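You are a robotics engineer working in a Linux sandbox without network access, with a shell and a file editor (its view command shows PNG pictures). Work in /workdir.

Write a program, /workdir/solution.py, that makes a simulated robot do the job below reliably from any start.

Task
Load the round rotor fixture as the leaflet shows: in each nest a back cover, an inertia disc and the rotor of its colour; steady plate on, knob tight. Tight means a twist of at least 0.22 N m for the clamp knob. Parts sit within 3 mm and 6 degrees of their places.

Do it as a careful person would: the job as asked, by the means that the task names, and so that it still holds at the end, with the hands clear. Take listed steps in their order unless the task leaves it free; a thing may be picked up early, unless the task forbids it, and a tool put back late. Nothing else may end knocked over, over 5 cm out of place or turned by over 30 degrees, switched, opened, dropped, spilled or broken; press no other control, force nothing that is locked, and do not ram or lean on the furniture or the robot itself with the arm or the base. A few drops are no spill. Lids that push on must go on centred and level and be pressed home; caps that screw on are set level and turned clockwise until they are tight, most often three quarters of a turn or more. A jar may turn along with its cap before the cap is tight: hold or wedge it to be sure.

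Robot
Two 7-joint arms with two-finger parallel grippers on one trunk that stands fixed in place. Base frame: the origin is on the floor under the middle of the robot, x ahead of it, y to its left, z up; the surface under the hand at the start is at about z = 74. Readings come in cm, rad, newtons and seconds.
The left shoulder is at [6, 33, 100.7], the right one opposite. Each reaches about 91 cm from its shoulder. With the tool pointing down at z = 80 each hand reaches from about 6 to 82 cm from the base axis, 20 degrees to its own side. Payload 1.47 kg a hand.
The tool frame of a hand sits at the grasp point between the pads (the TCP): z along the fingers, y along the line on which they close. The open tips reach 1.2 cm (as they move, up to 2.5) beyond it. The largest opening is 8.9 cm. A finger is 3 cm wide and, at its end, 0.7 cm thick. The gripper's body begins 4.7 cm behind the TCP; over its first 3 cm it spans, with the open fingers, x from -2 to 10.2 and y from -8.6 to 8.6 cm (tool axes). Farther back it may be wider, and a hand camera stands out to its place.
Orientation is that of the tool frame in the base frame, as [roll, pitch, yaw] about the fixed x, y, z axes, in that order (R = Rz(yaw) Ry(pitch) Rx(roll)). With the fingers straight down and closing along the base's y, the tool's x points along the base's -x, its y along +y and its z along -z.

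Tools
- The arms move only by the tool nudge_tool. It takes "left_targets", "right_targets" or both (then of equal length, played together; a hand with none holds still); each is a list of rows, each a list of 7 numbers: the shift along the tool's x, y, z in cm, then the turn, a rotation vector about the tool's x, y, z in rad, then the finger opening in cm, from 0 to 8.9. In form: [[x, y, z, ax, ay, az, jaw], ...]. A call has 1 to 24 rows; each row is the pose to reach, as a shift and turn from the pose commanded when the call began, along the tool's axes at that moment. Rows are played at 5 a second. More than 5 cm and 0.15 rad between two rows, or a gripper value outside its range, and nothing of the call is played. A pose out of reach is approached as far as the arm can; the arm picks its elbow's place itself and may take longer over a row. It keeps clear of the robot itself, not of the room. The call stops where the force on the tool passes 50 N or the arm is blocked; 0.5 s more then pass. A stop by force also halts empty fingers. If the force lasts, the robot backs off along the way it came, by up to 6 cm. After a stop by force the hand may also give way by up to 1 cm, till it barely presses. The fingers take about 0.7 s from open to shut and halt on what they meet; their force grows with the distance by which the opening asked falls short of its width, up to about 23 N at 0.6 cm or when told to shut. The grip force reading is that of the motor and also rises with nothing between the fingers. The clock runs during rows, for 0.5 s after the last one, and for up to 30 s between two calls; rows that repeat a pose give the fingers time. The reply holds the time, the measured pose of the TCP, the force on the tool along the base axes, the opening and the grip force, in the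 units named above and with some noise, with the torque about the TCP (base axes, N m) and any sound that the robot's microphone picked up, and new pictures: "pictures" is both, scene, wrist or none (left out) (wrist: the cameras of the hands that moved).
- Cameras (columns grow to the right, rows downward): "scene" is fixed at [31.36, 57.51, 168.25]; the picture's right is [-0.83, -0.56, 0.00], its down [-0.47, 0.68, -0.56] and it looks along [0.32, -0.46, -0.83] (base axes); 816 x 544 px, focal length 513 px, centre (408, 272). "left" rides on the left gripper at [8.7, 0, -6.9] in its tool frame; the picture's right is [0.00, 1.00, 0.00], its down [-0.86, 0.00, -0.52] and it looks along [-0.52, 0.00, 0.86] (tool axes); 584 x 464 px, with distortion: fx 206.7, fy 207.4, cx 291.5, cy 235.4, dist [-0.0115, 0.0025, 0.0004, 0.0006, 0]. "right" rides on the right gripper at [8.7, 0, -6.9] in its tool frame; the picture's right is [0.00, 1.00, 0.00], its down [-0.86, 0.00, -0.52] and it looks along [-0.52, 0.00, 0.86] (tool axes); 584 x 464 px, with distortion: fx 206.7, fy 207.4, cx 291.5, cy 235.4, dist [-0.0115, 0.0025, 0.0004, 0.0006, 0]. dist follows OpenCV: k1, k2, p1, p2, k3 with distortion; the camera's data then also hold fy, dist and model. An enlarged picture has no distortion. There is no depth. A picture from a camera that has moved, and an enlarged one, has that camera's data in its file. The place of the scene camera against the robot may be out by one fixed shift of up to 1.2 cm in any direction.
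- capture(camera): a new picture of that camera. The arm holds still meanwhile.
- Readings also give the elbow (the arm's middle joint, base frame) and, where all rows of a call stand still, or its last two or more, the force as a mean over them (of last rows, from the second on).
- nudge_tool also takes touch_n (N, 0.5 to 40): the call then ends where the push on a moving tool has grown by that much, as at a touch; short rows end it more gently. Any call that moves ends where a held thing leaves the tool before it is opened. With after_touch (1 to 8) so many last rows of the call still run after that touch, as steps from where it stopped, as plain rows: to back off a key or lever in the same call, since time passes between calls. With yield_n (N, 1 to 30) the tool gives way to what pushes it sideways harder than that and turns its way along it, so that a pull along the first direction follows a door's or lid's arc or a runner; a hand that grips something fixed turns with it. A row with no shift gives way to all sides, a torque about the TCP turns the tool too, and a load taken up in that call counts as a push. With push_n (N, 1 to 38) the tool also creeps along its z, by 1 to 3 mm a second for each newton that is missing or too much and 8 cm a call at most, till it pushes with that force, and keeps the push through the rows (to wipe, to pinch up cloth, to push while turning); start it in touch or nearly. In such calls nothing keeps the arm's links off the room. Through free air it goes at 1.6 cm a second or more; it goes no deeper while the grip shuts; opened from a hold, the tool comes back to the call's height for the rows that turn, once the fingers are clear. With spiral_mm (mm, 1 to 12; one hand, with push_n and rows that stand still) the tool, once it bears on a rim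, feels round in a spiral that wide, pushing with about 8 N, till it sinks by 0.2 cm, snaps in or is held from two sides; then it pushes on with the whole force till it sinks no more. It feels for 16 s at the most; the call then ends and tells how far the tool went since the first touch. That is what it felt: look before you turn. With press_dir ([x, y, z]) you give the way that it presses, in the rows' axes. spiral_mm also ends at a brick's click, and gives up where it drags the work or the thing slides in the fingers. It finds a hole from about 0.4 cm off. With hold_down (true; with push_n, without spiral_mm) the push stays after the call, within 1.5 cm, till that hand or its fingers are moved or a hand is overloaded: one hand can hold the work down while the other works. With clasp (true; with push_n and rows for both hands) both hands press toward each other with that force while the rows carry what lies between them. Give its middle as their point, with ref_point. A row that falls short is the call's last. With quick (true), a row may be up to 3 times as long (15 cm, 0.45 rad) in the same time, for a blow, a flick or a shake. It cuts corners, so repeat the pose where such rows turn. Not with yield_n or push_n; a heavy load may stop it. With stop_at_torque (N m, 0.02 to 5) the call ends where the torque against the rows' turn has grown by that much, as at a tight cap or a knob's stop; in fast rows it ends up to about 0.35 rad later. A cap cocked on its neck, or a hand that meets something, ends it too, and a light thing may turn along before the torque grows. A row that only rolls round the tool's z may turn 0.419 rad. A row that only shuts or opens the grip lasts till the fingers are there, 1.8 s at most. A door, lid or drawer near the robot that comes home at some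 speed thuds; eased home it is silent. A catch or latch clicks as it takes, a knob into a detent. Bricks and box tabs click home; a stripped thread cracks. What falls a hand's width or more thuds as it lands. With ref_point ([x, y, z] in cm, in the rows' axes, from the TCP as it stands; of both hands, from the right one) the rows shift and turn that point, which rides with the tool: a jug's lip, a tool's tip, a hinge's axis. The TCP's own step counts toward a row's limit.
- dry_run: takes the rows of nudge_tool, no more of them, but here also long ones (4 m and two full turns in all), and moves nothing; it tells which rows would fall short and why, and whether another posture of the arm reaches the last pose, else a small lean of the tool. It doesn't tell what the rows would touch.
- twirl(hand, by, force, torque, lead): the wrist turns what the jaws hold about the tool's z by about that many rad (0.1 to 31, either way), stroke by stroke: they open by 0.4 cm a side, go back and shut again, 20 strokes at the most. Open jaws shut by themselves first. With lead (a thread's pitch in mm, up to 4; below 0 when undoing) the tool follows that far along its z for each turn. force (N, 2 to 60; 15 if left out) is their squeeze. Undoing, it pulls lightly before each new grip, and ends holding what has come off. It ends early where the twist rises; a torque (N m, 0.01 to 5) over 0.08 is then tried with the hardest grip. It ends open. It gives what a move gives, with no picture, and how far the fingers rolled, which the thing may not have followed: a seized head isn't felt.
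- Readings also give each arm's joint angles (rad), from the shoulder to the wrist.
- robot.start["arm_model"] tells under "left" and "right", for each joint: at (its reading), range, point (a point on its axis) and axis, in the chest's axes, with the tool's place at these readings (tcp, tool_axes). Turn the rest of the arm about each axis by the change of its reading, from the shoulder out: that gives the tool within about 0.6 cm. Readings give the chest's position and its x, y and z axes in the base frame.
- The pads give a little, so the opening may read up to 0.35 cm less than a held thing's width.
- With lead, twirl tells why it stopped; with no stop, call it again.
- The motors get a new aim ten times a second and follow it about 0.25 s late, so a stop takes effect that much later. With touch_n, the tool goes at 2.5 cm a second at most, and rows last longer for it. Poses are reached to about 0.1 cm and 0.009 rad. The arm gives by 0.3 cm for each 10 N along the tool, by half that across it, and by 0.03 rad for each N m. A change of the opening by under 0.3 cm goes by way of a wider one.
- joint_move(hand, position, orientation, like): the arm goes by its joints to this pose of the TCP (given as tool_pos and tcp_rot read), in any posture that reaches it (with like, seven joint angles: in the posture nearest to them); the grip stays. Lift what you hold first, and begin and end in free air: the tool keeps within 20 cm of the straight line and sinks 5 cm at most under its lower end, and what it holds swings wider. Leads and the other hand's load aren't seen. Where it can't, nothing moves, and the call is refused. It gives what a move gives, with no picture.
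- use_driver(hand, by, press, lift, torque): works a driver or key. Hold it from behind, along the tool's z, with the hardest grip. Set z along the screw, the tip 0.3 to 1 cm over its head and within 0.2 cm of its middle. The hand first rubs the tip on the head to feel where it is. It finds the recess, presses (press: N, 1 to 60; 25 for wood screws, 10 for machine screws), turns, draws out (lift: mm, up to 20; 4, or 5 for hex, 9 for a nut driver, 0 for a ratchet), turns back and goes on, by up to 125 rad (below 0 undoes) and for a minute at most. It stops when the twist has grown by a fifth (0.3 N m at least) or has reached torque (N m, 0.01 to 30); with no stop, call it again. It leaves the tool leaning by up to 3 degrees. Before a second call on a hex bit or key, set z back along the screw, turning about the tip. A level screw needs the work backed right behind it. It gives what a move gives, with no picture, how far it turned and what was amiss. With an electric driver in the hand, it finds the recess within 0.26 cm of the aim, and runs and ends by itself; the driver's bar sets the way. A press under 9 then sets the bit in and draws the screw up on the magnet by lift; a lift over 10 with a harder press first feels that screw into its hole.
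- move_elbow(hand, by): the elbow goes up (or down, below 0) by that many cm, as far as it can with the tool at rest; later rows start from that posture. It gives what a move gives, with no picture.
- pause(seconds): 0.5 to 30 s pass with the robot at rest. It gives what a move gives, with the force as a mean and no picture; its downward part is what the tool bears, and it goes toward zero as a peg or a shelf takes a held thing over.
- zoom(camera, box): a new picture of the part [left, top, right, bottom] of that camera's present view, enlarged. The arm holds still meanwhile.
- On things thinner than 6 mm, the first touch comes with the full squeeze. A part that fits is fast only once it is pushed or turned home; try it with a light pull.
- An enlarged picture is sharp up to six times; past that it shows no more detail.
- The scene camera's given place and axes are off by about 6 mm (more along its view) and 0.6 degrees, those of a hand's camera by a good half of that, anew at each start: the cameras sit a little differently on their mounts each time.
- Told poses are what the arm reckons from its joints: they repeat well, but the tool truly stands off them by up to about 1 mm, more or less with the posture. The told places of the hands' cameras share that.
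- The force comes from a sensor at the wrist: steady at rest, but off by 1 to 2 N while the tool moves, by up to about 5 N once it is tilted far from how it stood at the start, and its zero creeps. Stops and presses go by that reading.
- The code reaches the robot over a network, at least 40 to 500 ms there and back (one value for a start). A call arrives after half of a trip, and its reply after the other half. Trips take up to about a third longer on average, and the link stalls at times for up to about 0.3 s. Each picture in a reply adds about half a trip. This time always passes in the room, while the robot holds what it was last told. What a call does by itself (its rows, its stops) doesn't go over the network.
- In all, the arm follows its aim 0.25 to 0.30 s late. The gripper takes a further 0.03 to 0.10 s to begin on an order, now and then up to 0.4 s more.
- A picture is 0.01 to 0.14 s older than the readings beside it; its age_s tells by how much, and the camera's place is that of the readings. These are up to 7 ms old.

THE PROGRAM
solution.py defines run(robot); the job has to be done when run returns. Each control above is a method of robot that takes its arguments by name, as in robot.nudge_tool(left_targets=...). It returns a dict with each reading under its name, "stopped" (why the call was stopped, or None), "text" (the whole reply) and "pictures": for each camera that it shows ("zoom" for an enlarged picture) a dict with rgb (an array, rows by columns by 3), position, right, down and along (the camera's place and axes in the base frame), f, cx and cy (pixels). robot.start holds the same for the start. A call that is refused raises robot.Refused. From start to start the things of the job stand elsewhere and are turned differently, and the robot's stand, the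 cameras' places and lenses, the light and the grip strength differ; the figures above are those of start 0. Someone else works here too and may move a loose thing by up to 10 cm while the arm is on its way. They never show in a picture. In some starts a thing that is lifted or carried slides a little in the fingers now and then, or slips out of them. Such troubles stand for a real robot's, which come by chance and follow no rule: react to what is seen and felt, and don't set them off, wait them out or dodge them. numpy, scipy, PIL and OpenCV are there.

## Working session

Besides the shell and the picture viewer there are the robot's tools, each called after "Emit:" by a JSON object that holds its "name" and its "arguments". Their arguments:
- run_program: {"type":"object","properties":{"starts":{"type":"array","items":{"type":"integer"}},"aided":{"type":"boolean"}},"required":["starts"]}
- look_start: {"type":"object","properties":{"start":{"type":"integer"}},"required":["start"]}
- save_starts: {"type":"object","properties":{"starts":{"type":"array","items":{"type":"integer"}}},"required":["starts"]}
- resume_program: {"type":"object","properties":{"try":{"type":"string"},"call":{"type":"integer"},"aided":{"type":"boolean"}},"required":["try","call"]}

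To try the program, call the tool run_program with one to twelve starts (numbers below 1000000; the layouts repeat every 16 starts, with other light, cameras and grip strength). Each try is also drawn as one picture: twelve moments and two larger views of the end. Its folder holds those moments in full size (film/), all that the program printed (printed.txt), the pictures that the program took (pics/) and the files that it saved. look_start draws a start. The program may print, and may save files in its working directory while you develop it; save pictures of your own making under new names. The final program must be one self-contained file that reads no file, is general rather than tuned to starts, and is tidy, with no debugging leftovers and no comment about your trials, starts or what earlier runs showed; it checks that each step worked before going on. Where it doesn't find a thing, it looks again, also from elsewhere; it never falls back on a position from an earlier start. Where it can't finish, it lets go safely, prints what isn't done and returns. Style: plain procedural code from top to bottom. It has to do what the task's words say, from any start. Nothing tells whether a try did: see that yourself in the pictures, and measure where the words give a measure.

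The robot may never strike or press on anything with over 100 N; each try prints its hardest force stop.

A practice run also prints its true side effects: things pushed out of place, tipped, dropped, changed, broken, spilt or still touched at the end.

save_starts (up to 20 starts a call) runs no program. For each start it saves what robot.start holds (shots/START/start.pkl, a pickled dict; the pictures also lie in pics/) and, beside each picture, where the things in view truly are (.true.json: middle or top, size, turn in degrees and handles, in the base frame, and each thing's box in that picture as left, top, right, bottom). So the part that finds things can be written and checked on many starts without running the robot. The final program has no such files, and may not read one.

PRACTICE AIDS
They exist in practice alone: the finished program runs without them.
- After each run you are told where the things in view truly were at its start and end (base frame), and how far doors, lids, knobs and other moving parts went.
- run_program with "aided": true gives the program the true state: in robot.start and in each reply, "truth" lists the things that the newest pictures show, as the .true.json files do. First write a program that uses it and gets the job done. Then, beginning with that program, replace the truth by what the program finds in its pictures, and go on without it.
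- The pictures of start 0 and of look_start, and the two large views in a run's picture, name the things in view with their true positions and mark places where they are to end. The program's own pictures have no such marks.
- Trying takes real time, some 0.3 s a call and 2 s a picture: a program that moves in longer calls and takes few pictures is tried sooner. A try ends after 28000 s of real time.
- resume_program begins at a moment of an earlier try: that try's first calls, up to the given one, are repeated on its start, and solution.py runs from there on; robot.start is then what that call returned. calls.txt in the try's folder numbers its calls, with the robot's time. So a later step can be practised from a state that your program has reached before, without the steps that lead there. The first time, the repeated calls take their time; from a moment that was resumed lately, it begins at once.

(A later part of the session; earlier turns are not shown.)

Emit:
{"name": "run_program", "arguments": {"starts": [4,6,7], "aided": true}}

```text
start 4: the program ran to its end; ended at 121 s after 332 calls; force stops 0; side effects: none; picture: runs/017_start4/film.png
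truly, at the start (base frame, cm): small back cover middle [52.2, 18.3, 74.9], turned -62.0 degrees; small inertia disc middle [64.2, 17.7, 74.7], turned -61.0 degrees; red banded short rotor middle [70.2, -34.1, 80.8], turned -88.0 degrees; small back cover middle [68.3, 27.1, 74.9], turned -148.0 degrees; small inertia disc middle [71.9, 18.1, 74.7], turned -59.0 degrees; yellow banded short rotor middle [69.7, -22.1, 80.8], turned -88.0 degrees; small back cover middle [51.7, 43.1, 74.9], turned 128.0 degrees; small inertia disc middle [54.4, 32.9, 74.7], turned -17.0 degrees; blue banded short rotor middle [70.0, -28.1, 80.8], turned -88.0 degrees; steady plate middle [34.4, -25.7, 75.1], turned 127.0 degrees; clamp knob middle [54.2, -42.6, 75.2], turned 173.0 degrees
truly, at the end (base frame, cm): small back cover middle [52.2, 18.3, 74.9], turned -62.0 degrees; small inertia disc middle [64.2, 17.7, 74.7], turned -61.0 degrees; red banded short rotor middle [70.2, -34.1, 80.8], turned -88.0 degrees; small back cover middle [68.3, 27.1, 74.9], turned -148.0 degrees; small inertia disc middle [71.9, 18.1, 74.7], turned -59.0 degrees; yellow banded short rotor middle [69.7, -22.1, 80.8], turned -88.0 degrees; small back cover middle [51.7, 43.1, 74.9], turned 128.0 degrees; small inertia disc middle [54.4, 32.9, 74.7], turned -17.0 degrees; blue banded short rotor middle [70.0, -28.1, 80.8], turned -88.0 degrees; steady plate middle [34.4, -25.7, 75.1], turned 127.0 degrees; clamp knob middle [54.2, -42.6, 75.2], turned 173.0 degrees
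0 views; 0 plans; 0 presses; 0 stops; 0 not found

start 6: the program ran to its end; ended at 37 s after 332 calls; force stops 0; side effects: none; picture: runs/017_start6/film.png
truly, at the start (base frame, cm): small back cover middle [54.0, 13.2, 74.9], turned -92.0 degrees; small inertia disc middle [67.6, 14.6, 74.7], turned -59.0 degrees; red banded short rotor middle [73.7, -38.7, 80.8], turned -103.0 degrees; small back cover middle [54.8, 23.9, 74.9], turned 113.0 degrees; small inertia disc middle [66.5, 27.3, 74.7], turned -97.0 degrees; yellow banded short rotor middle [76.4, -27.0, 80.8], turned -103.0 degrees; small back cover middle [72.4, 38.4, 74.9], turned -176.0 degrees; small inertia disc middle [49.4, 39.2, 74.7], turned 154.0 degrees; blue banded short rotor middle [75.0, -32.8, 80.8], turned -103.0 degrees; steady plate middle [55.2, -24.8, 75.1], turned 106.0 degrees; clamp knob middle [56.1, -49.8, 75.2], turned -138.0 degrees
truly, at the end (base frame, cm): small back cover middle [54.0, 13.2, 74.9], turned -92.0 degrees; small inertia disc middle [67.6, 14.6, 74.7], turned -59.0 degrees; red banded short rotor middle [73.7, -38.7, 80.8], turned -103.0 degrees; small back cover middle [54.8, 23.9, 74.9], turned 113.0 degrees; small inertia disc middle [66.5, 27.3, 74.7], turned -97.0 degrees; yellow banded short rotor middle [76.4, -27.0, 80.8], turned -103.0 degrees; small back cover middle [72.4, 38.4, 74.9], turned -176.0 degrees; small inertia disc middle [49.4, 39.2, 74.7], turned 154.0 degrees; blue banded short rotor middle [75.0, -32.8, 80.8], turned -103.0 degrees; steady plate middle [55.2, -24.8, 75.1], turned 106.0 degrees; clamp knob middle [56.1, -49.8, 75.2], turned -138.0 degrees
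0 views; 0 plans; 0 presses; 0 stops; 0 not found

start 7: the program ran to its end; ended at 81 s after 332 calls; force stops 0; side effects: none; picture: runs/017_start7/film.png
truly, at the start (base frame, cm): small back cover middle [54.4, 9.2, 74.9], turned 22.0 degrees; small inertia disc middle [74.3, 12.3, 74.7], turned -162.0 degrees; red banded short rotor middle [67.2, -38.1, 80.8], turned -70.0 degrees; small back cover middle [63.9, 8.9, 74.9], turned -65.0 degrees; small inertia disc middle [66.1, 20.6, 74.7], turned -70.0 degrees; yellow banded short rotor middle [63.1, -26.8, 80.8], turned -70.0 degrees; small back cover middle [63.7, 30.6, 74.9], turned 16.0 degrees; small inertia disc middle [42.1, 28.3, 74.7], turned -139.0 degrees; blue banded short rotor middle [65.2, -32.4, 80.8], turned -70.0 degrees; steady plate middle [40.5, -31.5, 75.1], turned 54.0 degrees; clamp knob middle [69.8, -49.1, 75.2], turned 30.0 degrees
truly, at the end (base frame, cm): small back cover middle [54.4, 9.2, 74.9], turned 22.0 degrees; small inertia disc middle [74.3, 12.3, 74.7], turned -162.0 degrees; red banded short rotor middle [67.2, -38.1, 80.8], turned -70.0 degrees; small back cover middle [63.9, 8.9, 74.9], turned -65.0 degrees; small inertia disc middle [66.1, 20.6, 74.7], turned -70.0 degrees; yellow banded short rotor middle [63.1, -26.8, 80.8], turned -70.0 degrees; small back cover middle [63.7, 30.6, 74.9], turned 16.0 degrees; small inertia disc middle [42.1, 28.3, 74.7], turned -139.0 degrees; blue banded short rotor middle [65.2, -32.4, 80.8], turned -70.0 degrees; steady plate middle [40.5, -31.5, 75.1], turned 54.0 degrees; clamp knob middle [69.8, -49.1, 75.2], turned 30.0 degrees
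0 views; 0 plans; 0 presses; 0 stops; 0 not found
```

```bash
cd /workdir; ls; ls src dev runs; wc -l src/*; cat dev/build.sh
```

```text
dev
pics
runs
shots
show_truth.py
solution.py
src
start0
dev:
build.sh
collect.py
events.py
exp_reach.py
lib0.py
lib1.py
lv.py
meas0.py
meas1.py
meas2.py
meas3.py
meas4.py
meas5.py
ortho.py
sheet.py
t_cal.py
t_common.py
t_shape.py
t_shape2.py
t_shape3.py
t_step.py
t_survey.py
vis0.py

runs:
002_start0
003_start0
004_start0
005_start0
006_start0
007_start0
008_start0
009_start0
010_start0
010_start1
011_start0
011_start1
012_start18
012_start22
012_start23
012_start24
012_start26
012_start27
012_start29
012_start30
013_start0
014_start0
015_start1
015_start2
015_start3
016_start10
016_start11
016_start4
016_start5
016_start6
016_start7
016_start8
016_start9
017_start4
017_start6
017_start7

src:
a_head.py
b_models.py
c_vision.py
d_space.py
e_motion.py
f_find.py
g_task.py
z_debug.py
   74 src/a_head.py
  161 src/b_models.py
  154 src/c_vision.py
  114 src/d_space.py
  111 src/e_motion.py
  157 src/f_find.py
  383 src/g_task.py
   56 src/z_debug.py
 1210 total
#!/bin/bash
cd /workdir
if [ "$1" = final ]; then cat src/[a-y]_*.py | grep -v '#DBG' > solution.py; else cat src/[a-z]_*.py > solution.py; fi
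python3 -c "import ast;ast.parse(open('solution.py').read())" && wc -l solution.py
```

```bash
cd /workdir; cat src/a_head.py src/b_models.py src/c_vision.py
```

```text
"""Load the round rotor fixture: covers, discs, rotors, steady plate, clamp knob.

Lengths are in cm and angles in rad. A part's frame has its origin in the middle
of its underside and z along its axis. A hand's pose is [x, y, z, roll, pitch, yaw];
its yaw is the side on which the camera stands and is never wrapped.
"""
import cv2
import numpy as np
from scipy.optimize import least_squares
from scipy.spatial.transform import Rotation

PI = np.pi
UP = np.array([0, 0, 1.0])
SIDE = {'left': 1, 'right': -1}
COLOURS = ('yellow', 'red', 'blue')
NEST_RADIUS = 6.6
PLATTER_HEIGHT = 2.6
POST_SHOULDER = 10.2
STUD_TOP = 13.85
CORE_TOP = {'yellow': 6.8, 'red': 5.8, 'blue': 7.8}

# For each kind of part: how many there are, its height, the width at which it is gripped, how far
# above its underside the fingertips end, and how far behind their middle its axis stays.
PARTS = {'cover': (3, 1.8, 5.7, 0.62, 0.45), 'disc': (3, 1.4, 4.2, 0.55, 0.45), 'plate': (1, 2.2, 3.3, 0.95, 0),
         'knob': (1, 2.4, 3.5, 0.5, 0), **{colour: (1, 12.5, 1.2, 8.3, 0) for colour in COLOURS}}
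COUNT, HEIGHT, WIDTH, GRIP_HEIGHT, INSET = ({kind: row[k] for kind, row in PARTS.items()} for k in range(5))

BRIGHT = np.array([1, 1, 1]) / 3
DARK = -BRIGHT
EITHER = np.zeros(3)
WARM = np.array([1.0, 0, -1])
TINT = {'yellow': np.array([0.5, 0.5, -1]), 'red': np.array([1, -0.5, -0.5]),
        'blue': np.array([-0.7, -0.3, 1])}

readings = {}
hands = {'left': {}, 'right': {}}
things = []
room = {}


# Geometry

def rigid(x=0, y=0, z=0, roll=0, pitch=0, yaw=0):
    cr, cp, cy = np.cos([roll, pitch, yaw])
    sr, sp, sy = np.sin([roll, pitch, yaw])
    return np.array([[cy * cp, cy * sp * sr - sy * cr, cy * sp * cr + sy * sr, x],
                     [sy * cp, sy * sp * sr + cy * cr, sy * sp * cr - cy * sr, y],
                     [-sp, cp * sr, cp * cr, z],
                     [0, 0, 0, 1]])


def inverse(frame):
    return np.linalg.inv(frame)


def apply(frame, points):
    return np.asarray(points) @ frame[:3, :3].T + frame[:3, 3]


def wrap(angle, period=2 * PI):
    return (angle + period / 2) % period - period / 2


def heading(frame):
    return np.arctan2(frame[1, 0], frame[0, 0])


def toward(angle):
    return np.array([np.cos(angle), np.sin(angle), 0])


def apart(a, b):
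    return np.hypot(a[0] - b[0], a[1] - b[1])


# The edges that each thing shows to an eye at a given place in the thing's frame. An edge is
# a row: a point, its tangent, and how the colour on its left differs from that on its right.

def line(a, b, shade, count):
    a, b = np.array(a, float), np.array(b, float)
    along = (np.arange(count)[:, None] + 0.5) / count
    return np.c_[a + along * (b - a), np.tile(np.r_[(b - a) / np.linalg.norm(b - a), shade], (count, 1))]


def arc(centre, radius, shade, count, middle=0, half=PI):
    a = middle + half * (2 * (np.arange(count) + 0.5) / count - 1)
    c, s = np.cos(a), np.sin(a)
    return np.c_[centre + radius * np.c_[c, s, 0 * a], -s, c, 0 * a, np.tile(shade, (count, 1))]


def moved(frame, edges):
    return np.c_[apply(frame, edges[:, :3]), edges[:, 3:6] @ frame[:3, :3].T, edges[:, 6:]]


def facing(eye, radius):
    """The direction of the eye from a cylinder's axis, and half of the arc that faces it."""
    return np.arctan2(eye[1], eye[0]), np.arccos(min(1, radius / (np.hypot(eye[0], eye[1]) + 1e-6)))


def flanks(eye, radius, low, high, shade, count):
    a, half = facing(eye, radius)
    if half < 0.5:
        return np.zeros((0, 9))
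    left, right = radius * toward(a + half), radius * toward(a - half)
    return np.r_[line(left + low * UP, left + high * UP, shade, count),
                 line(right + high * UP, right + low * UP, shade, count)]


def fixture_edges(eye):
    edges = []
    for nest, colour in enumerate(COLOURS):
        for side in range(4):
            rib = rigid(yaw=nest * 2 * PI / 3) @ rigid(NEST_RADIUS) @ rigid(yaw=side * PI / 2) @ rigid(3.18)
            for face in (rib, rib @ rigid(yaw=PI)):
                x, _, z = apply(inverse(face), eye)
                out, up = max((0.25, 0), (0.25, 0.33), (0.09, 0.5), key=lambda p: p[0] + (0.25 - x) / z * p[1])
                edges.append(moved(face, line([out, -1.7, up], [out, 1.7, up], TINT[colour], 6)))
    return np.concatenate(edges)


def cover_edges(eye):
    edges = [arc(1.29 * UP, 0.873, DARK, 12), arc(1.29 * UP, 0.698, BRIGHT, 12)]
    for side in range(4):
        turn = rigid(yaw=side * PI / 2)
        edges.append(moved(turn, np.r_[arc([2.25, 2.25, 1.8], 0.255, DARK, 12),
                                       line([2.82, -2.2, 1.8], [2.82, 2.2, 1.8], WARM, 10)]))
    return np.concatenate(edges)


def disc_edges(eye):
    a, half = facing(eye, 2.1)
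    return np.r_[arc(1.4 * UP, 0.71, BRIGHT, 32), arc(1.4 * UP, 0.581, DARK, 12, a, 1.2),
                 arc(1.3 * UP, 2.096, DARK, 28, a + PI, PI - half), arc(0.07 * UP, 2.096, DARK, 16, a, half)]


def knob_edges(eye):
    corners = [(1.596 if k % 2 else 1.892) * toward(k * PI / 8) for k in range(17)]
    edges = []
    for a, b in zip(corners, corners[1:]):
        wall_seen = np.cross(b - a, UP) @ (eye - a) > 0
        near = (a + b) @ (eye - a) / np.hypot(*(eye - a)[:2])
        if near > 1 if wall_seen else near < 1:
            height = 0.29 if wall_seen else 2.37
            edges.append(line(a + height * UP, b + height * UP, DARK + 0.5 * WARM, 4))
    return np.concatenate(edges)


def plate_edges(eye):
    edges = [arc(2.2 * UP, 0.617, DARK, 12), arc(2.2 * UP, 1.648, BRIGHT + WARM, 8, facing(eye, 1)[0] + PI, 1.3)]
    centre = np.array([NEST_RADIUS, 0, 0.72])
    for arm in range(3):
        turn = rigid(yaw=arm * 2 * PI / 3)
        a, half = facing(apply(inverse(turn), eye) - centre, 1.39)
        rim = arc(centre, 1.39, TINT['yellow'], 24, 0, 2.3)
        rim[(rim[:, :3] - centre) @ toward(a) > 1.39 * np.cos(half), 2] = 0.2
        edges.append(moved(turn, np.r_[rim, arc(centre, 0.68, -TINT['yellow'], 8, a, 1.2),
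                                       line([5, 0.74, 0.72], [2.4, 0.74, 0.72], BRIGHT + WARM, 4),
                                       line([2.4, -0.74, 0.72], [5, -0.74, 0.72], BRIGHT + WARM, 4)]))
    return np.concatenate(edges)


def rotor_edges(eye, colour):
    a, half = facing(eye, 0.6)
    tint = TINT[colour]
    return np.r_[arc(12.5 * UP, 0.418, tint, 20), flanks(eye, 0.609, 8.5, 9.6, tint, 4),
                 arc(8.4 * UP, 0.609, tint, 8, a, 0.7 * half), arc(9.81 * UP, 0.609, -tint, 8, a, 0.7 * half),
                 flanks(eye, 1.42, 3, CORE_TOP[colour] - 0.4, EITHER, 6),
                 arc(2.93 * UP, 1.42, EITHER, 10, a, 0.7 * facing(eye, 1.42)[1])]


def holder_edges(eye):
    corners = np.array([[9, -3, 0], [9, 3, 0], [-9, 3, 0], [-9, -3, 0], [9, -3, 0]])
    edges = []
    for a, b in zip(corners, corners[1:]):
        lift = 0.05 * UP if np.cross(b - a, UP) @ (eye - a) > 0 else 2.87 * UP
        edges.append(line(a + lift, b + lift, WARM, int(apart(a, b))))
    return np.concatenate(edges)


def edges_of(kind, eye):
    if kind in COLOURS:
        return rotor_edges(eye, kind)
    return {'fixture': fixture_edges, 'cover': cover_edges, 'disc': disc_edges,
            'knob': knob_edges, 'plate': plate_edges, 'holder': holder_edges}[kind](eye)


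# The room that things and hands take up: convex solids, each given by points on its surface.

def block(x0, x1, y0, y1, z0, z1):
    axes = [np.linspace(a, b, int(np.ceil(abs(b - a))) + 1) for a, b in ((x0, x1), (y0, y1), (z0, z1))]
    points = np.stack(np.meshgrid(*axes), axis=-1).reshape(-1, 3)
    return points[((points == points.min(0)) | (points == points.max(0))).any(1)]


def drum(radius, low, high):
    rim = arc(0 * UP, radius, EITHER, max(10, int(7 * radius)))[:, :3]
    return np.concatenate([rim + z * UP for z in np.linspace(low, high, int(high - low) + 2)])


def solids_of(kind):
    if kind in COLOURS:
        return [drum(0.6, 0, 12.5), drum(1.43, 2.4, CORE_TOP[kind])]
    if kind == 'plate':
        arm = [block(1, 6, -0.75, 0.75, 0, 0.75), drum(1.4, 0, 0.75) + [NEST_RADIUS, 0, 0]]
        return [drum(1.65, 0, 2.2)] + [apply(rigid(yaw=k * 2 * PI / 3), s) for k in range(3) for s in arm]
    if kind == 'fixture':
        ribs = [apply(rigid(yaw=k * 2 * PI / 3) @ rigid(NEST_RADIUS) @ rigid(yaw=side * PI / 2),
                      block(2.93, 3.43, -2, 2, 0, 0.5)) for k in range(3) for side in range(4)]
        return ribs + [block(-11.5, 11.5, -11.5, 11.5, -PLATTER_HEIGHT, -1.6), drum(10.9, -1.6, 0),
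                       drum(1, 0, POST_SHOULDER), drum(0.5, POST_SHOULDER, STUD_TOP)]
    return {'cover': [block(-2.85, 2.85, -2.85, 2.85, 0, 1.8)], 'disc': [drum(2.1, 0, 1.4)],
            'knob': [drum(1.9, 0, 2.4)], 'holder': [block(-9, 9, -3, 3, 0, 2.9)]}[kind]


def solids_at(kind, frame):
    return [apply(frame, solid) for solid in solids_of(kind)]


def tip_depth(gap):
    """How far the fingertips reach beyond the TCP."""
    return np.sqrt(5.5 ** 2 - (gap / 2 - 0.904) ** 2) - 2.944


def gripper_solids(gap):
    half, tip = gap / 2, tip_depth(gap)
    knuckle = 5.4 + 0.72 * half
    finger = [block(-1.6, 1.6, half, half + 0.7, tip - 1.2, tip),
              block(-1.6, 1.6, half, half + 1.3, tip - 4.5, tip - 1.2),
              block(-1.6, 1.6, half + 0.7, half + 2.5, -4.4, tip - 3),
              block(-1.6, 1.6, half + 0.7, (half + 2.5 + knuckle) / 2, -4.4, -2.5),
              block(-1.6, 1.6, 2, knuckle, -8, -4)]
    body = [block(-2, 2, -5.1, 5.1, -6, -4.4), block(-3.75, 3.75, -5.1, 5.1, -16, -6),
            block(-5.6, -3.75, -1.6, 1.6, -11.9, -8.2), block(3.75, 10.9, -1.8, 1.8, -10, -6.3)]
    return finger + [solid * [1, -1, 1] for solid in finger] + body


# Finding things in a picture

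# The turn after which a thing looks the same, and how far from its axis that shows.
SYMMETRY = {'fixture': (2 * PI, 8), 'cover': (PI / 2, 3.2), 'knob': (PI / 4, 1.9), 'plate': (2 * PI / 3, 6.6),
            'holder': (PI, 7)}


def make_view(pictures, tool, mount):
    """Join enlarged pictures that were taken from one place into one view."""
    focal = pictures[0]['f']
    corners = [(np.array([[0, 0], p['rgb'].shape[1::-1]]) - [p['cx'], p['cy']]) * focal / p['f'] for p in pictures]
    centre = -np.min(corners, axis=(0, 1))
    size = tuple(np.round(np.max(corners, axis=(0, 1)) + centre).astype(int).tolist())
    image = np.zeros((size[1], size[0], 3), np.float32)
    hidden = np.ones(image.shape[:2], np.uint8)
    for p in pictures:
        scale = focal / p['f']
        warp = np.c_[scale * np.eye(2), centre - scale * np.array([p['cx'], p['cy']])]
        covered = cv2.warpAffine(np.ones(p['rgb'].shape[:2], np.float32), warp, size) > 0.99
        image[covered] = cv2.warpAffine(p['rgb'].astype(np.float32), warp, size)[covered]
        hidden[covered] = 0
    return {'image': cv2.GaussianBlur(image, (0, 0), 0.8), 'hidden': hidden, 'focal': focal, 'centre': centre,
            'tool': tool, 'camera': tool @ mount}


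def project(view, points):
    local = (points - view['camera'][:3, 3]) @ view['camera'][:3, :3]
    return view['centre'] + view['focal'] * local[..., :2] / np.maximum(local[..., 2:], 0.5)


def pixels_per_cm(view, point):
    return view['focal'] / max((point - view['camera'][:3, 3]) @ view['camera'][:3, 2], 3)


def sample(image, places, outside=0):
    grid = places.astype(np.float32).reshape(len(places), -1, 2)
    values = cv2.remap(image, grid, None, cv2.INTER_LINEAR, borderValue=(outside,) * 3)
    return values.reshape(places.shape[:-1] + image.shape[2:])


def expected_edges(view, kind, frame):
    """A thing's edge points in the base frame, their normals in the picture and their shades."""
    edges = moved(frame, edges_of(kind, apply(inverse(frame), view['camera'][:3, 3])))
    along = project(view, edges[:, :3] + 0.01 * edges[:, 3:6]) - project(view, edges[:, :3])
    along /= np.linalg.norm(along, axis=1, keepdims=True) + 1e-9
    return edges[:, :3], np.c_[along[:, 1], -along[:, 0]], edges[:, 6:]


def scan(view, kind, rest, low, high, step, count):
    """The best places of a thing that lies in the pose `rest`, over all shifts in a box and all turns."""
    low, high = np.array(low, float), np.array(high, float)
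    blur = 0.3 * step * pixels_per_cm(view, np.r_[(low + high) / 2, rest[2, 3]])
    shades = np.log(cv2.GaussianBlur(view['image'], (0, 0), blur) + 12)
    shades[view['hidden'] > 0] = np.nan
    period, radius = SYMMETRY.get(kind, (2 * PI, 0)) if rest[2, 2] ** 2 > 0.5 else (2 * PI, 4)
    yaws = np.linspace(0, period, int(period * radius / (1.2 * step)) + 1, endpoint=False)
    tiles = np.ceil((high - low) / 11).astype(int)
    size = (high - low) / tiles
    dx, dy = np.meshgrid(*[np.arange(-s / 2, (s + step) / 2, step) for s in size])
    shifts = np.c_[dx.ravel(), dy.ravel(), np.zeros(dx.size)]
    found = []
    for tile in np.ndindex(*tiles):
        middle = low + (np.array(tile) + 0.5) * size
        for yaw in yaws:
            frame = rigid(*middle, yaw=yaw) @ rest
            points, normals, weights = expected_edges(view, kind, frame)
            offsets = 0.6 * step * pixels_per_cm(view, points.mean(0)) * normals
            alive = shifts
            for every, keep in ((len(points) // 14 | 1, 40), (1, 2)):
                places = project(view, points[::every] + alive[:, None])
                rise = sample(shades, places + offsets[::every], np.nan) - sample(shades, places - offsets[::every], np.nan)
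                votes = np.nan_to_num(np.einsum('snc,nc->sn', rise, weights[::every]) / 0.2)
                scores = votes.clip(-1, 1).mean(1)
                order = np.argsort(-scores)[:keep]
                alive = alive[order]
            found += [(scores[k], rigid(*shift) @ frame) for k, shift in zip(order, alive)]
    best = []
    for score, frame in sorted(found, key=lambda f: -f[0]):
        if len(best) < count and score > 0.2 and all(apart(frame[:, 3], other[:, 3]) > 2 for other in best):
            best.append(frame)
    return best


def nearest_edges(view, points, normals, weights, reach):
    """For each point the place of the strongest fitting edge along its normal, and whether there is one."""
    places = project(view, points)
    steps = np.arange(-reach - 2, reach + 2.1, 0.5)
    across = places[:, None] + steps[:, None] * normals[:, None]
    along = normals[:, None, ::-1] * [1.5, -1.5]
    colours = sum(sample(view['image'], across + k * along) for k in (-1, 0, 1)) / 3
    change = (colours[:, 4:] - colours[:, :-4]) / (colours.mean(1, keepdims=True) + 10)
    rise = np.einsum('nsc,nc->ns', change, weights)
    either = ~weights.any(axis=1)
    rise[either] = abs(change[either]).mean(2)
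    steps = steps[2:-2]
    peak = (rise[:, 1:-1] >= rise[:, 2:]) & (rise[:, 1:-1] >= rise[:, :-2])
    best = np.argmax((rise * np.exp(-0.5 * (steps / reach) ** 2))[:, 1:-1] * peak, axis=1)
    rows = np.arange(len(best))
    a, b, c = (rise[rows, best + k] for k in range(3))
    shift = steps[best + 1] + 0.5 * np.clip(0.5 * (a - c) / np.minimum(a - 2 * b + c, -1e-6), -1, 1)
    in_sight = sample(view['hidden'], places[:, None], 1)[:, 0] == 0
    return places + shift[:, None] * normals, in_sight & peak[rows, best] & (b > 0.05), in_sight


def fit(view, kind, guess, slack, doubt):
    """Fit a thing's edges to a view, from a guess that is good to `doubt` cm.

    `slack` tells how far it may shift and turn in its own axes. The result holds its frame and
    the share of the edges in sight that were found where they belong.
    """
    slack = np.array(slack, float)
    middle = expected_edges(view, kind, guess)[0].mean(0)
    pivot = rigid(z=apply(inverse(guess), middle)[2])
    scale = pixels_per_cm(view, middle)
    change = np.zeros(6)

    def frame_for(values):
        return guess @ pivot @ rigid(*values) @ inverse(pivot)

    for reach in np.geomspace(max(doubt * scale, 2.5), 2, 5):
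        frame = frame_for(change)
        points, normals, weights = expected_edges(view, kind, frame)
        seen, good, in_sight = nearest_edges(view, points, normals, weights, reach)
        own, seen, normals = apply(inverse(frame), points[good]), seen[good], normals[good]

        def misses(values):
            return ((project(view, apply(frame_for(values), own)) - seen) * normals).sum(1)

        for _ in range(3):
            miss = misses(change)
            slope = np.stack([misses(change + 1e-5 * e) - miss for e in np.eye(6)], axis=1) / 1e-5
            trust = 1 / (1 + (4 * miss / reach) ** 2)
            change = change - np.linalg.solve(slope.T @ (slope * trust[:, None]) + np.diag(slack ** -2),
                                              slope.T @ (trust * miss) + change / slack ** 2)
    close = abs(misses(change)) < max(0.8, 0.035 * scale)
    return {'kind': kind, 'frame': frame_for(change), 'quality': close.sum() / max(in_sight.sum(), 0.6 * len(points)),
            'points': own[close], 'seen': seen[close], 'normals': normals[close]}


def solve_mount(sightings, mount, fixture):
    """The camera's true place on its hand, and the fixture's frame, from views of the ribs."""
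    def frames(values):
        return mount @ rigid(*values[:6]), fixture @ rigid(*values[6:9], yaw=values[9])

    def misses(values):
        camera, frame = frames(values)
        rows = [((project(dict(view, camera=view['tool'] @ camera), apply(frame, match['points'])) - match['seen'])
                 * match['normals']).sum(1) for view, match in sightings]
        return np.concatenate(rows + [values * [4, 4, 4, 200, 200, 200, 0, 0, 10, 0]])

    solution = least_squares(misses, np.zeros(10), x_scale=[1, 1, 1, 0.03, 0.03, 0.03, 1, 1, 1, 0.1])
    return *frames(solution.x), np.median(abs(solution.fun))
```

```bash
cd /workdir; cat src/d_space.py src/e_motion.py
```

```text
# Where the hands can go

CELL = 0.25
MAP_CORNER = np.array([10, -80])
MAP_SHAPE = (400, 640)


def cells(points):
    return ((points[..., :2] - MAP_CORNER) / CELL).round().astype(int).clip(0, np.array(MAP_SHAPE) - 1)


def widened(heights, margin):
    size = 2 * round(margin / CELL) + 1
    return cv2.dilate(heights, cv2.getStructuringElement(cv2.MORPH_ELLIPSE, (size, size)))


def height_map(without=None):
    """The height of whatever stands on each spot of the table."""
    solids = solids_at('fixture', room['fixture'])
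    for thing in things:
        if thing is not without:
            solids += solids_at(thing['kind'], thing['frame'])
    heights = np.full(MAP_SHAPE, room['table'], np.float32)
    for solid in sorted(solids, key=lambda s: s[:, 2].max()):
        hull = cv2.convexHull(cells(solid)[:, ::-1].astype(np.int32))
        cv2.fillConvexPoly(heights, hull, float(solid[:, 2].max()))
    return np.maximum(heights, room['backdrop'])


def clearance(heights, points):
    index = cells(points)
    return (points[..., 2] - heights[index[..., 0], index[..., 1]]).min()


def shoulder(hand):
    return np.array([6, 33 * SIDE[hand], 0]) + readings['chest position']


def bearing(hand, point):
    away = point[:2] - shoulder(hand)[:2]
    return np.arctan2(away[1], away[0])


def hand_pose(hand, tool):
    """The pose that gives a tool frame, with the wrist rolled as little as it can be."""
    ahead = bearing(hand, tool[:3, 3])
    return np.r_[tool[:3, 3], PI + wrap(np.arctan2(tool[2, 1], tool[2, 2]) - PI), -np.arcsin(tool[2, 0]),
                 ahead + wrap(heading(tool) - ahead)]


def upright(x, y, z, yaw, tilt=0):
    return np.array([x, y, z, PI, -tilt, yaw])


def raised(pose, by):
    return pose + [0, 0, by, 0, 0, 0]


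def spare_reach(hand, pose):
    """How much farther the arm could stretch; below 0 for a pose that it cannot or should not take."""
    axis = rigid(*pose)[:3, 2]
    arm = pose[:3] - 24.7 * axis - shoulder(hand)
    along = arm @ axis
    length = np.hypot(along, np.linalg.norm(arm - along * axis) - 7.6)
    roll = abs(pose[5] - bearing(hand, pose))
    return min(64.2 - length, length - 22, 20 * (2.78 - roll), pose[1] * SIDE[hand] + 22, pose[0] - 26)


def headroom(hand, pose, wanted):
    """How much of a wanted lift stays within reach."""
    while wanted > 0 and spare_reach(hand, raised(pose, wanted)) < 0:
        wanted -= 0.5
    return max(wanted, 0)


def between(start, end, step, turn):
    count = max(np.linalg.norm((end - start)[:3]) / step, np.linalg.norm((end - start)[3:]) / turn, 1)
    return np.linspace(start, end, int(np.ceil(count - 1e-6)) + 1)[1:]


def grip_depth(load):
    """How far a held part could slide down before it left the fingers."""
    tips = apply(inverse(load['frame']), [[x, 0, tip_depth(WIDTH[load['kind']])] for x in (-1, 1)])
    return max(HEIGHT[load['kind']] - tips[:, 2].min(), 0.3)


def route(hand, goal):
    """Waypoints of a short and low way to a pose, or None where none is free."""
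    state = hands[hand]
    start = state['aim']
    body = gripper_solids(state['gap'])
    if state['load']:
        for slide in (0, max(0, grip_depth(state['load']) - 1)):
            body += solids_at(state['load']['kind'], state['load']['frame'] @ rigid(z=-slide))
    body = np.concatenate(body)
    heights = widened(height_map(), 1)
    detours = [None] + [(x, y, share) for x in range(34, 78, 7) for y in range(-42, 43, 7) for share in (0.1, 0.5, 0.9)]
    ways = []
    for level in max(start[2], goal[2]) + np.array([0, 1.5, 3, 5, 8, 11, 14, 18, 24]):
        first, last = (raised(pose, headroom(hand, pose, level - pose[2])) for pose in (start, goal))
        for detour in detours:
            way = [first, last]
            if detour:
                way.insert(1, np.r_[detour[:2], level, (first + detour[2] * (last - first))[3:]])
            length = sum(apart(a, b) for a, b in zip(way, way[1:]))
            ways.append((length + 2 * level + 3 * len(way), way))
    for _, way in sorted(ways, key=lambda w: w[0]):
        poses = np.concatenate([between(a, b, 1, 0.1) for a, b in zip(way, way[1:])])
        poses = np.concatenate([poses[k::8] for k in (0, 4, 2, 6, 1, 3, 5, 7)])
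        if all(spare_reach(hand, pose) > -0.3 and clearance(heights, apply(rigid(*pose), body)) > 1 for pose in poses):
            return way + [goal]
    return None


# Moving and looking

def note(reply):
    readings.update(reply)
    for hand, state in hands.items():
        state['gap'] = readings[hand + '_finger_gap']
    return reply['stopped']


def measured(hand):
    pose = np.r_[readings[hand + '_tool_pos'], readings[hand + '_tcp_rot']]
    yaw = bearing(hand, pose) + SIDE[hand] * readings[hand + '_joint angles'][6]
    pose[3], pose[5] = PI + wrap(pose[3] - PI), yaw + wrap(pose[5] - yaw)
    return pose


def move(robot, hand, waypoints, step=4, turn=0.14, **options):
    """Go through poses along straight lines. True if the hand got to the last one."""
    state = hands[hand]
    corners = [state['aim']] + list(waypoints)
    poses = np.concatenate([between(a, b, step, turn) for a, b in zip(corners, corners[1:])])
    for first in range(0, len(poses), 24):
        batch = poses[first:first + 24]
        shifts = [inverse(rigid(*state['aim'])) @ rigid(*pose) for pose in batch]
        rows = [np.r_[s[:3, 3], Rotation.from_matrix(s[:3, :3]).as_rotvec(), state['jaw']].tolist() for s in shifts]
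        stopped = note(robot.nudge_tool(**{hand + '_targets': rows}, **options))
        miss = measured(hand) - batch[-1]
        astray = np.linalg.norm(miss[:3]) > 0.4 or np.linalg.norm(miss[3:]) > 0.04
        pushing = np.linalg.norm(readings[hand + '_ft_force']) > 6
        state['aim'] = batch[-1] + miss * (1 if stopped else 0 if pushing else 1 if astray else 0.3)
        if stopped or astray:
            if 'touch_n' not in options or 'as much as' not in (stopped or ''): say('STOP', hand, stopped, batch[-1], miss, readings[hand + '_ft_force'])  #DBG
            return False
    return True


def set_jaws(robot, hand, opening):
    hands[hand]['jaw'] = float(min(opening, 8.9))
    move(robot, hand, [hands[hand]['aim']] * 2)


def lift(robot, hand, by, step=2):
    aim = hands[hand]['aim']
    return move(robot, hand, [raised(aim, headroom(hand, aim, by))], step)


def travel(robot, hand, goal):
    """Go to a pose along a free way, with the other hand parked. True if the hand got there."""
    other = 'right' if hand == 'left' else 'left'
    if hands[other]['aim'][1] * SIDE[other] < 30 or hands[other]['aim'][2] < 100:
        park(robot, other)
    return go(robot, hand, goal)


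def go(robot, hand, goal):
    way = route(hand, goal)
    say('go', hand, goal, 'via', *([w[:3].round(0) for w in way[:-1]] if way else ['NO ROUTE']))  #DBG
    return way is not None and move(robot, hand, way, 2.5 if hands[hand]['load'] else 4)


def park(robot, hand):
    for _ in range(3):
        if go(robot, hand, upright(34, 44 * SIDE[hand], 106, 0)):
            return
        lift(robot, hand, 4)
    raise RuntimeError(f'the {hand} hand finds no way out')


def look(robot, hand, points, margin=0, zoom=None):
    """A view of some points from the hand's camera, as large as fits into one picture or at a given zoom."""
    note(robot.pause(seconds=0.5))
    state = hands[hand]
    tool = rigid(*measured(hand))
    lens = state['lens']
    plain = {'camera': tool @ state['mount'], 'focal': lens['f'], 'centre': np.array([lens['cx'], lens['cy']])}
    size = np.array(lens['rgb'].shape[1::-1])
    places = project(plain, points)
    border = margin * pixels_per_cm(plain, points.mean(0))
    low, high = (places.min(0) - border).clip(0, size - 20), (places.max(0) + border).clip(20, size)
    tile = size / (zoom or min(6, (size / (high - low)).min()))
    count = np.ceil((high - low) / tile - 1e-6).astype(int)
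    pictures = []
    for index in np.ndindex(*count):
        middle = ((low + high) / 2 + 0.97 * tile * (np.array(index) - (count - 1) / 2)).clip(tile / 2, size - tile / 2)
        box = np.r_[middle - tile / 2, middle + tile / 2].round().astype(int).tolist()
        pictures.append(robot.zoom(camera=hand, box=box)['pictures']['zoom'])
    view = make_view(pictures, tool, state['mount'])
    view['log'] = log_view(hand, pictures, tool)  #DBG
    return hiding(view, [apply(tool, solid) for solid in gripper_solids(state['gap'])[:-1]])


def hiding(view, solids, level=0):
    """The view without what lies behind those portions of some solids that are above a level."""
    hidden = view['hidden'].copy()
    for solid in solids:
        depth = (solid - view['camera'][:3, 3]) @ view['camera'][:3, 2]
        points = solid[(solid[:, 2] > level) & (depth > 1)]
        if len(points) > 2:
            cv2.fillConvexPoly(hidden, cv2.convexHull(project(view, points).round().astype(np.int32)), 1)
    return dict(view, hidden=hidden)


def unobstructed(view, level, without=None, more=()):
    """The view without what the post, known things and further solids hide of a thing at a level."""
    solids = solids_at('fixture', room['fixture'])[-2:] + list(more)
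    for thing in things:
        if thing is not without:
            solids += solids_at(thing['kind'], thing['frame'])
    return hiding(view, solids, level)
```

```bash
cd /workdir; cat src/f_find.py
```

```text
# Taking stock

FLAT = (1, 1, 0.02, 1e-3, 1e-3, 0.3)
FREE = (0.5, 0.5, 0.5, 0.1, 0.1, 0.1)
LOOKOUTS = ((49, 32, 118, PI / 2), (42, 14, 116, 2.2), (52, 12, 114, -PI / 2), (55, 20, 105, 0.5))
HELD = (0.5, 0.5, 0.5, 0.006, 0.006, 0.1)
SURE = 0.55


def lookout(hand, index):
    x, y, z, yaw = LOOKOUTS[index]
    return upright(x, y * SIDE[hand], z, yaw * SIDE[hand], 0.5 if abs(yaw) < 1 else 0)


def work_area(hand):
    near, far = sorted((-16 * SIDE[hand], 60 * SIDE[hand]))
    return np.array([26, near]), np.array([85, far])


def overview(robot, hand):
    low, high = work_area(hand)
    return look(robot, hand, block(low[0], high[0], low[1], high[1], room['table'], room['table']), zoom=3)


def hue_fits(view, match):
    """False for a rotor whose band has another colour than the one it was taken for."""
    if match['kind'] not in COLOURS:
        return True
    frame = match['frame']
    a, _ = facing(apply(inverse(frame), view['camera'][:3, 3]), 0.6)
    band = np.concatenate([arc(z * UP, 0.6, EITHER, 5, a, 0.5)[:, :3] for z in (8.8, 9.1, 9.4)])
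    red, green, blue = np.median(sample(view['image'], project(view, apply(frame, band))[None])[0], axis=0)
    return match['kind'] == ('blue' if blue > red else 'yellow' if green - blue > red - green else 'red')


def refind(view, kind, frame, within, slack=FLAT, least=SURE):
    """The best match of a thing near a frame, lying as it does there; None if there is no good one."""
    rest = rigid(-frame[0, 3], -frame[1, 3]) @ frame
    guesses = scan(view, kind, rest, frame[:2, 3] - within, frame[:2, 3] + within, 0.2 if within < 1.5 else 0.4, 1)
    matches = [fit(view, kind, guess, slack, 0.3) for guess in guesses]
    good = [m for m in matches if m['quality'] > least and hue_fits(view, m)]
    return good[0] if good else None


def detect(view, kind, rest, low, high):
    matches = [refind(view, kind, guess, 0.7) for guess in scan(view, kind, rest, low, high, 0.5, 7)]
    return sorted(filter(None, matches), key=lambda m: -m['quality'])


def find_fixture(robot):
    for index in range(len(LOOKOUTS)):
        for hand in hands:
            if not move(robot, hand, [lookout(hand, index)]):
                continue
            view = overview(robot, hand)
            hands[hand]['overview'] = view
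            found = detect(view, 'fixture', rigid(z=room['table'] + PLATTER_HEIGHT), [42, -22], [76, 22])
            move(robot, hand, [lookout(hand, 0)])
            if found:
                room['fixture'] = found[0]['frame']
                return
    raise RuntimeError('the fixture was not found')


def calibrate(robot, hand):
    """Learn how the hand's camera really sits, and where the fixture is, from views all round it."""
    state = hands[hand]
    centre = room['fixture'][:3, 3]
    views = [state['overview']]
    for roll, tilt in ((2, -0.3), (0.7, 0.3), (-0.8, 0.3), (-2.2, 0)):
        yaw = bearing(hand, centre) + roll * SIDE[hand]
        pose = upright(*(centre + (2 - 25 * tilt) * toward(yaw) + 21 * UP), yaw, tilt)
        while spare_reach(hand, pose) < 2:
            pose[:3] -= toward(bearing(hand, pose))
        if travel(robot, hand, pose):
            views.append(look(robot, hand, drum(10.5, 0, 0) + centre))
    sightings = [(view, refind(view, 'fixture', room['fixture'], 2, (1, 1, 1, 0.03, 0.03, 0.1))) for view in views]
    sightings = [(view, match) for view, match in sightings if match]
    if len(sightings) < 4:
        raise RuntimeError(f'the {hand} camera does not see the nests')
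    state['mount'], state['fixture'], error = solve_mount(sightings, state['mount'], room['fixture'])
    say('calibrated', hand, len(sightings), state['mount'][:3, 3], state['fixture'][:3, 3], heading(state['fixture']), error)  #DBG
    if error > 1:
        raise RuntimeError(f'the views of the {hand} camera do not agree')
    state['overview']['camera'] = state['overview']['tool'] @ state['mount']


def map_table(views):
    """Note where the table top is, and how high the leaflet that leans back behind the fixture may be."""
    grid = np.stack(np.meshgrid(*map(np.arange, MAP_SHAPE), indexing='ij'), axis=-1) * CELL + MAP_CORNER
    ground = np.dstack([grid, np.full(MAP_SHAPE, room['table'])])
    table, seen = np.zeros((2,) + MAP_SHAPE, bool)
    for view in views:
        places = project(view, ground)
        in_sight = sample(view['hidden'], places, 1) == 0
        blueness = np.log(sample(view['image'], places) + 12) @ -WARM
        usual = np.median(blueness[in_sight & (abs(grid[..., 0] - 50) < 20) & (abs(grid[..., 1]) < 50)])
        table |= in_sight & (abs(blueness - usual) < 0.17)
        seen |= in_sight
    table |= (abs(apply(inverse(room['fixture']), ground)[..., :2]) < 12).all(axis=-1)
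    table = cv2.medianBlur(table.astype(np.uint8), 5)
    disc = cv2.getStructuringElement(cv2.MORPH_ELLIPSE, (45, 45))
    room['top'] = cv2.morphologyEx(table, cv2.MORPH_CLOSE, disc) > 0
    covered = (widened((~room['top']).astype(np.uint8), 2.5) > table) & (grid[..., 0] > room['fixture'][0, 3])
    depth = np.cumsum(covered & seen, axis=0) * CELL * covered
    room['backdrop'] = (room['table'] + np.minimum(1.4 * depth, 27)).astype(np.float32)


def remember(match):
    """Put a sighting into the list of things, in place of what it shows to be out of date."""
    kind = match['kind']
    same = [t for t in things if t['kind'] == kind]
    near = [t for t in same if apart(t['frame'][:, 3], match['frame'][:, 3]) < 2.5]
    if any(t['home'] for t in near):
        return
    loose = [t for t in same if not t['home']]
    stale = near or loose[:max(0, len(same) + 1 - COUNT.get(kind, 1))]
    if stale or len(same) < COUNT.get(kind, 1):
        forget(*stale)
        things.append({'kind': kind, 'frame': match['frame'], 'home': False})


def forget(*gone):
    things[:] = [t for t in things if all(t is not g for g in gone)]


def take_stock(view, hand):
    low, high = work_area(hand)
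    view = hiding(view, solids_at('fixture', room['fixture']))
    found = [match for kind in ('holder', *PARTS)
             for match in detect(view, kind, rigid(z=room['table'] + (0.6 if kind in COLOURS else 0)), low, high)]
    taken = []
    for match in sorted(found, key=lambda m: -m['quality']):
        kind, place = match['kind'], match['frame'][:, 3]
        rivals = [m for m in taken if 'holder' not in (kind, m['kind']) and apart(m['frame'][:, 3], place) < 3]
        if not rivals and sum(m['kind'] == kind for m in taken) < COUNT.get(kind, 1) \
                and apart(place, room['fixture'][:, 3]) > 12:
            taken.append(match)
            remember(match)
            say('  seen', hand, kind, match['frame'][:3, 3], '%.0f' % np.degrees(heading(match['frame'])), 'q %.2f' % match['quality'])  #DBG


def loose_things(kind):
    return [t for t in things if t['kind'] == kind and not t['home']]


def search(robot, kind, first):
    """Look over the table, from one place after another, till a loose part of a kind is known."""
    for index in range(len(LOOKOUTS)):
        for hand in sorted(hands, key=lambda h: h != first):
            if travel(robot, hand, lookout(hand, index)):
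                take_stock(overview(robot, hand), hand)
            if loose_things(kind):
                return
    raise RuntimeError('the part was not found')
```

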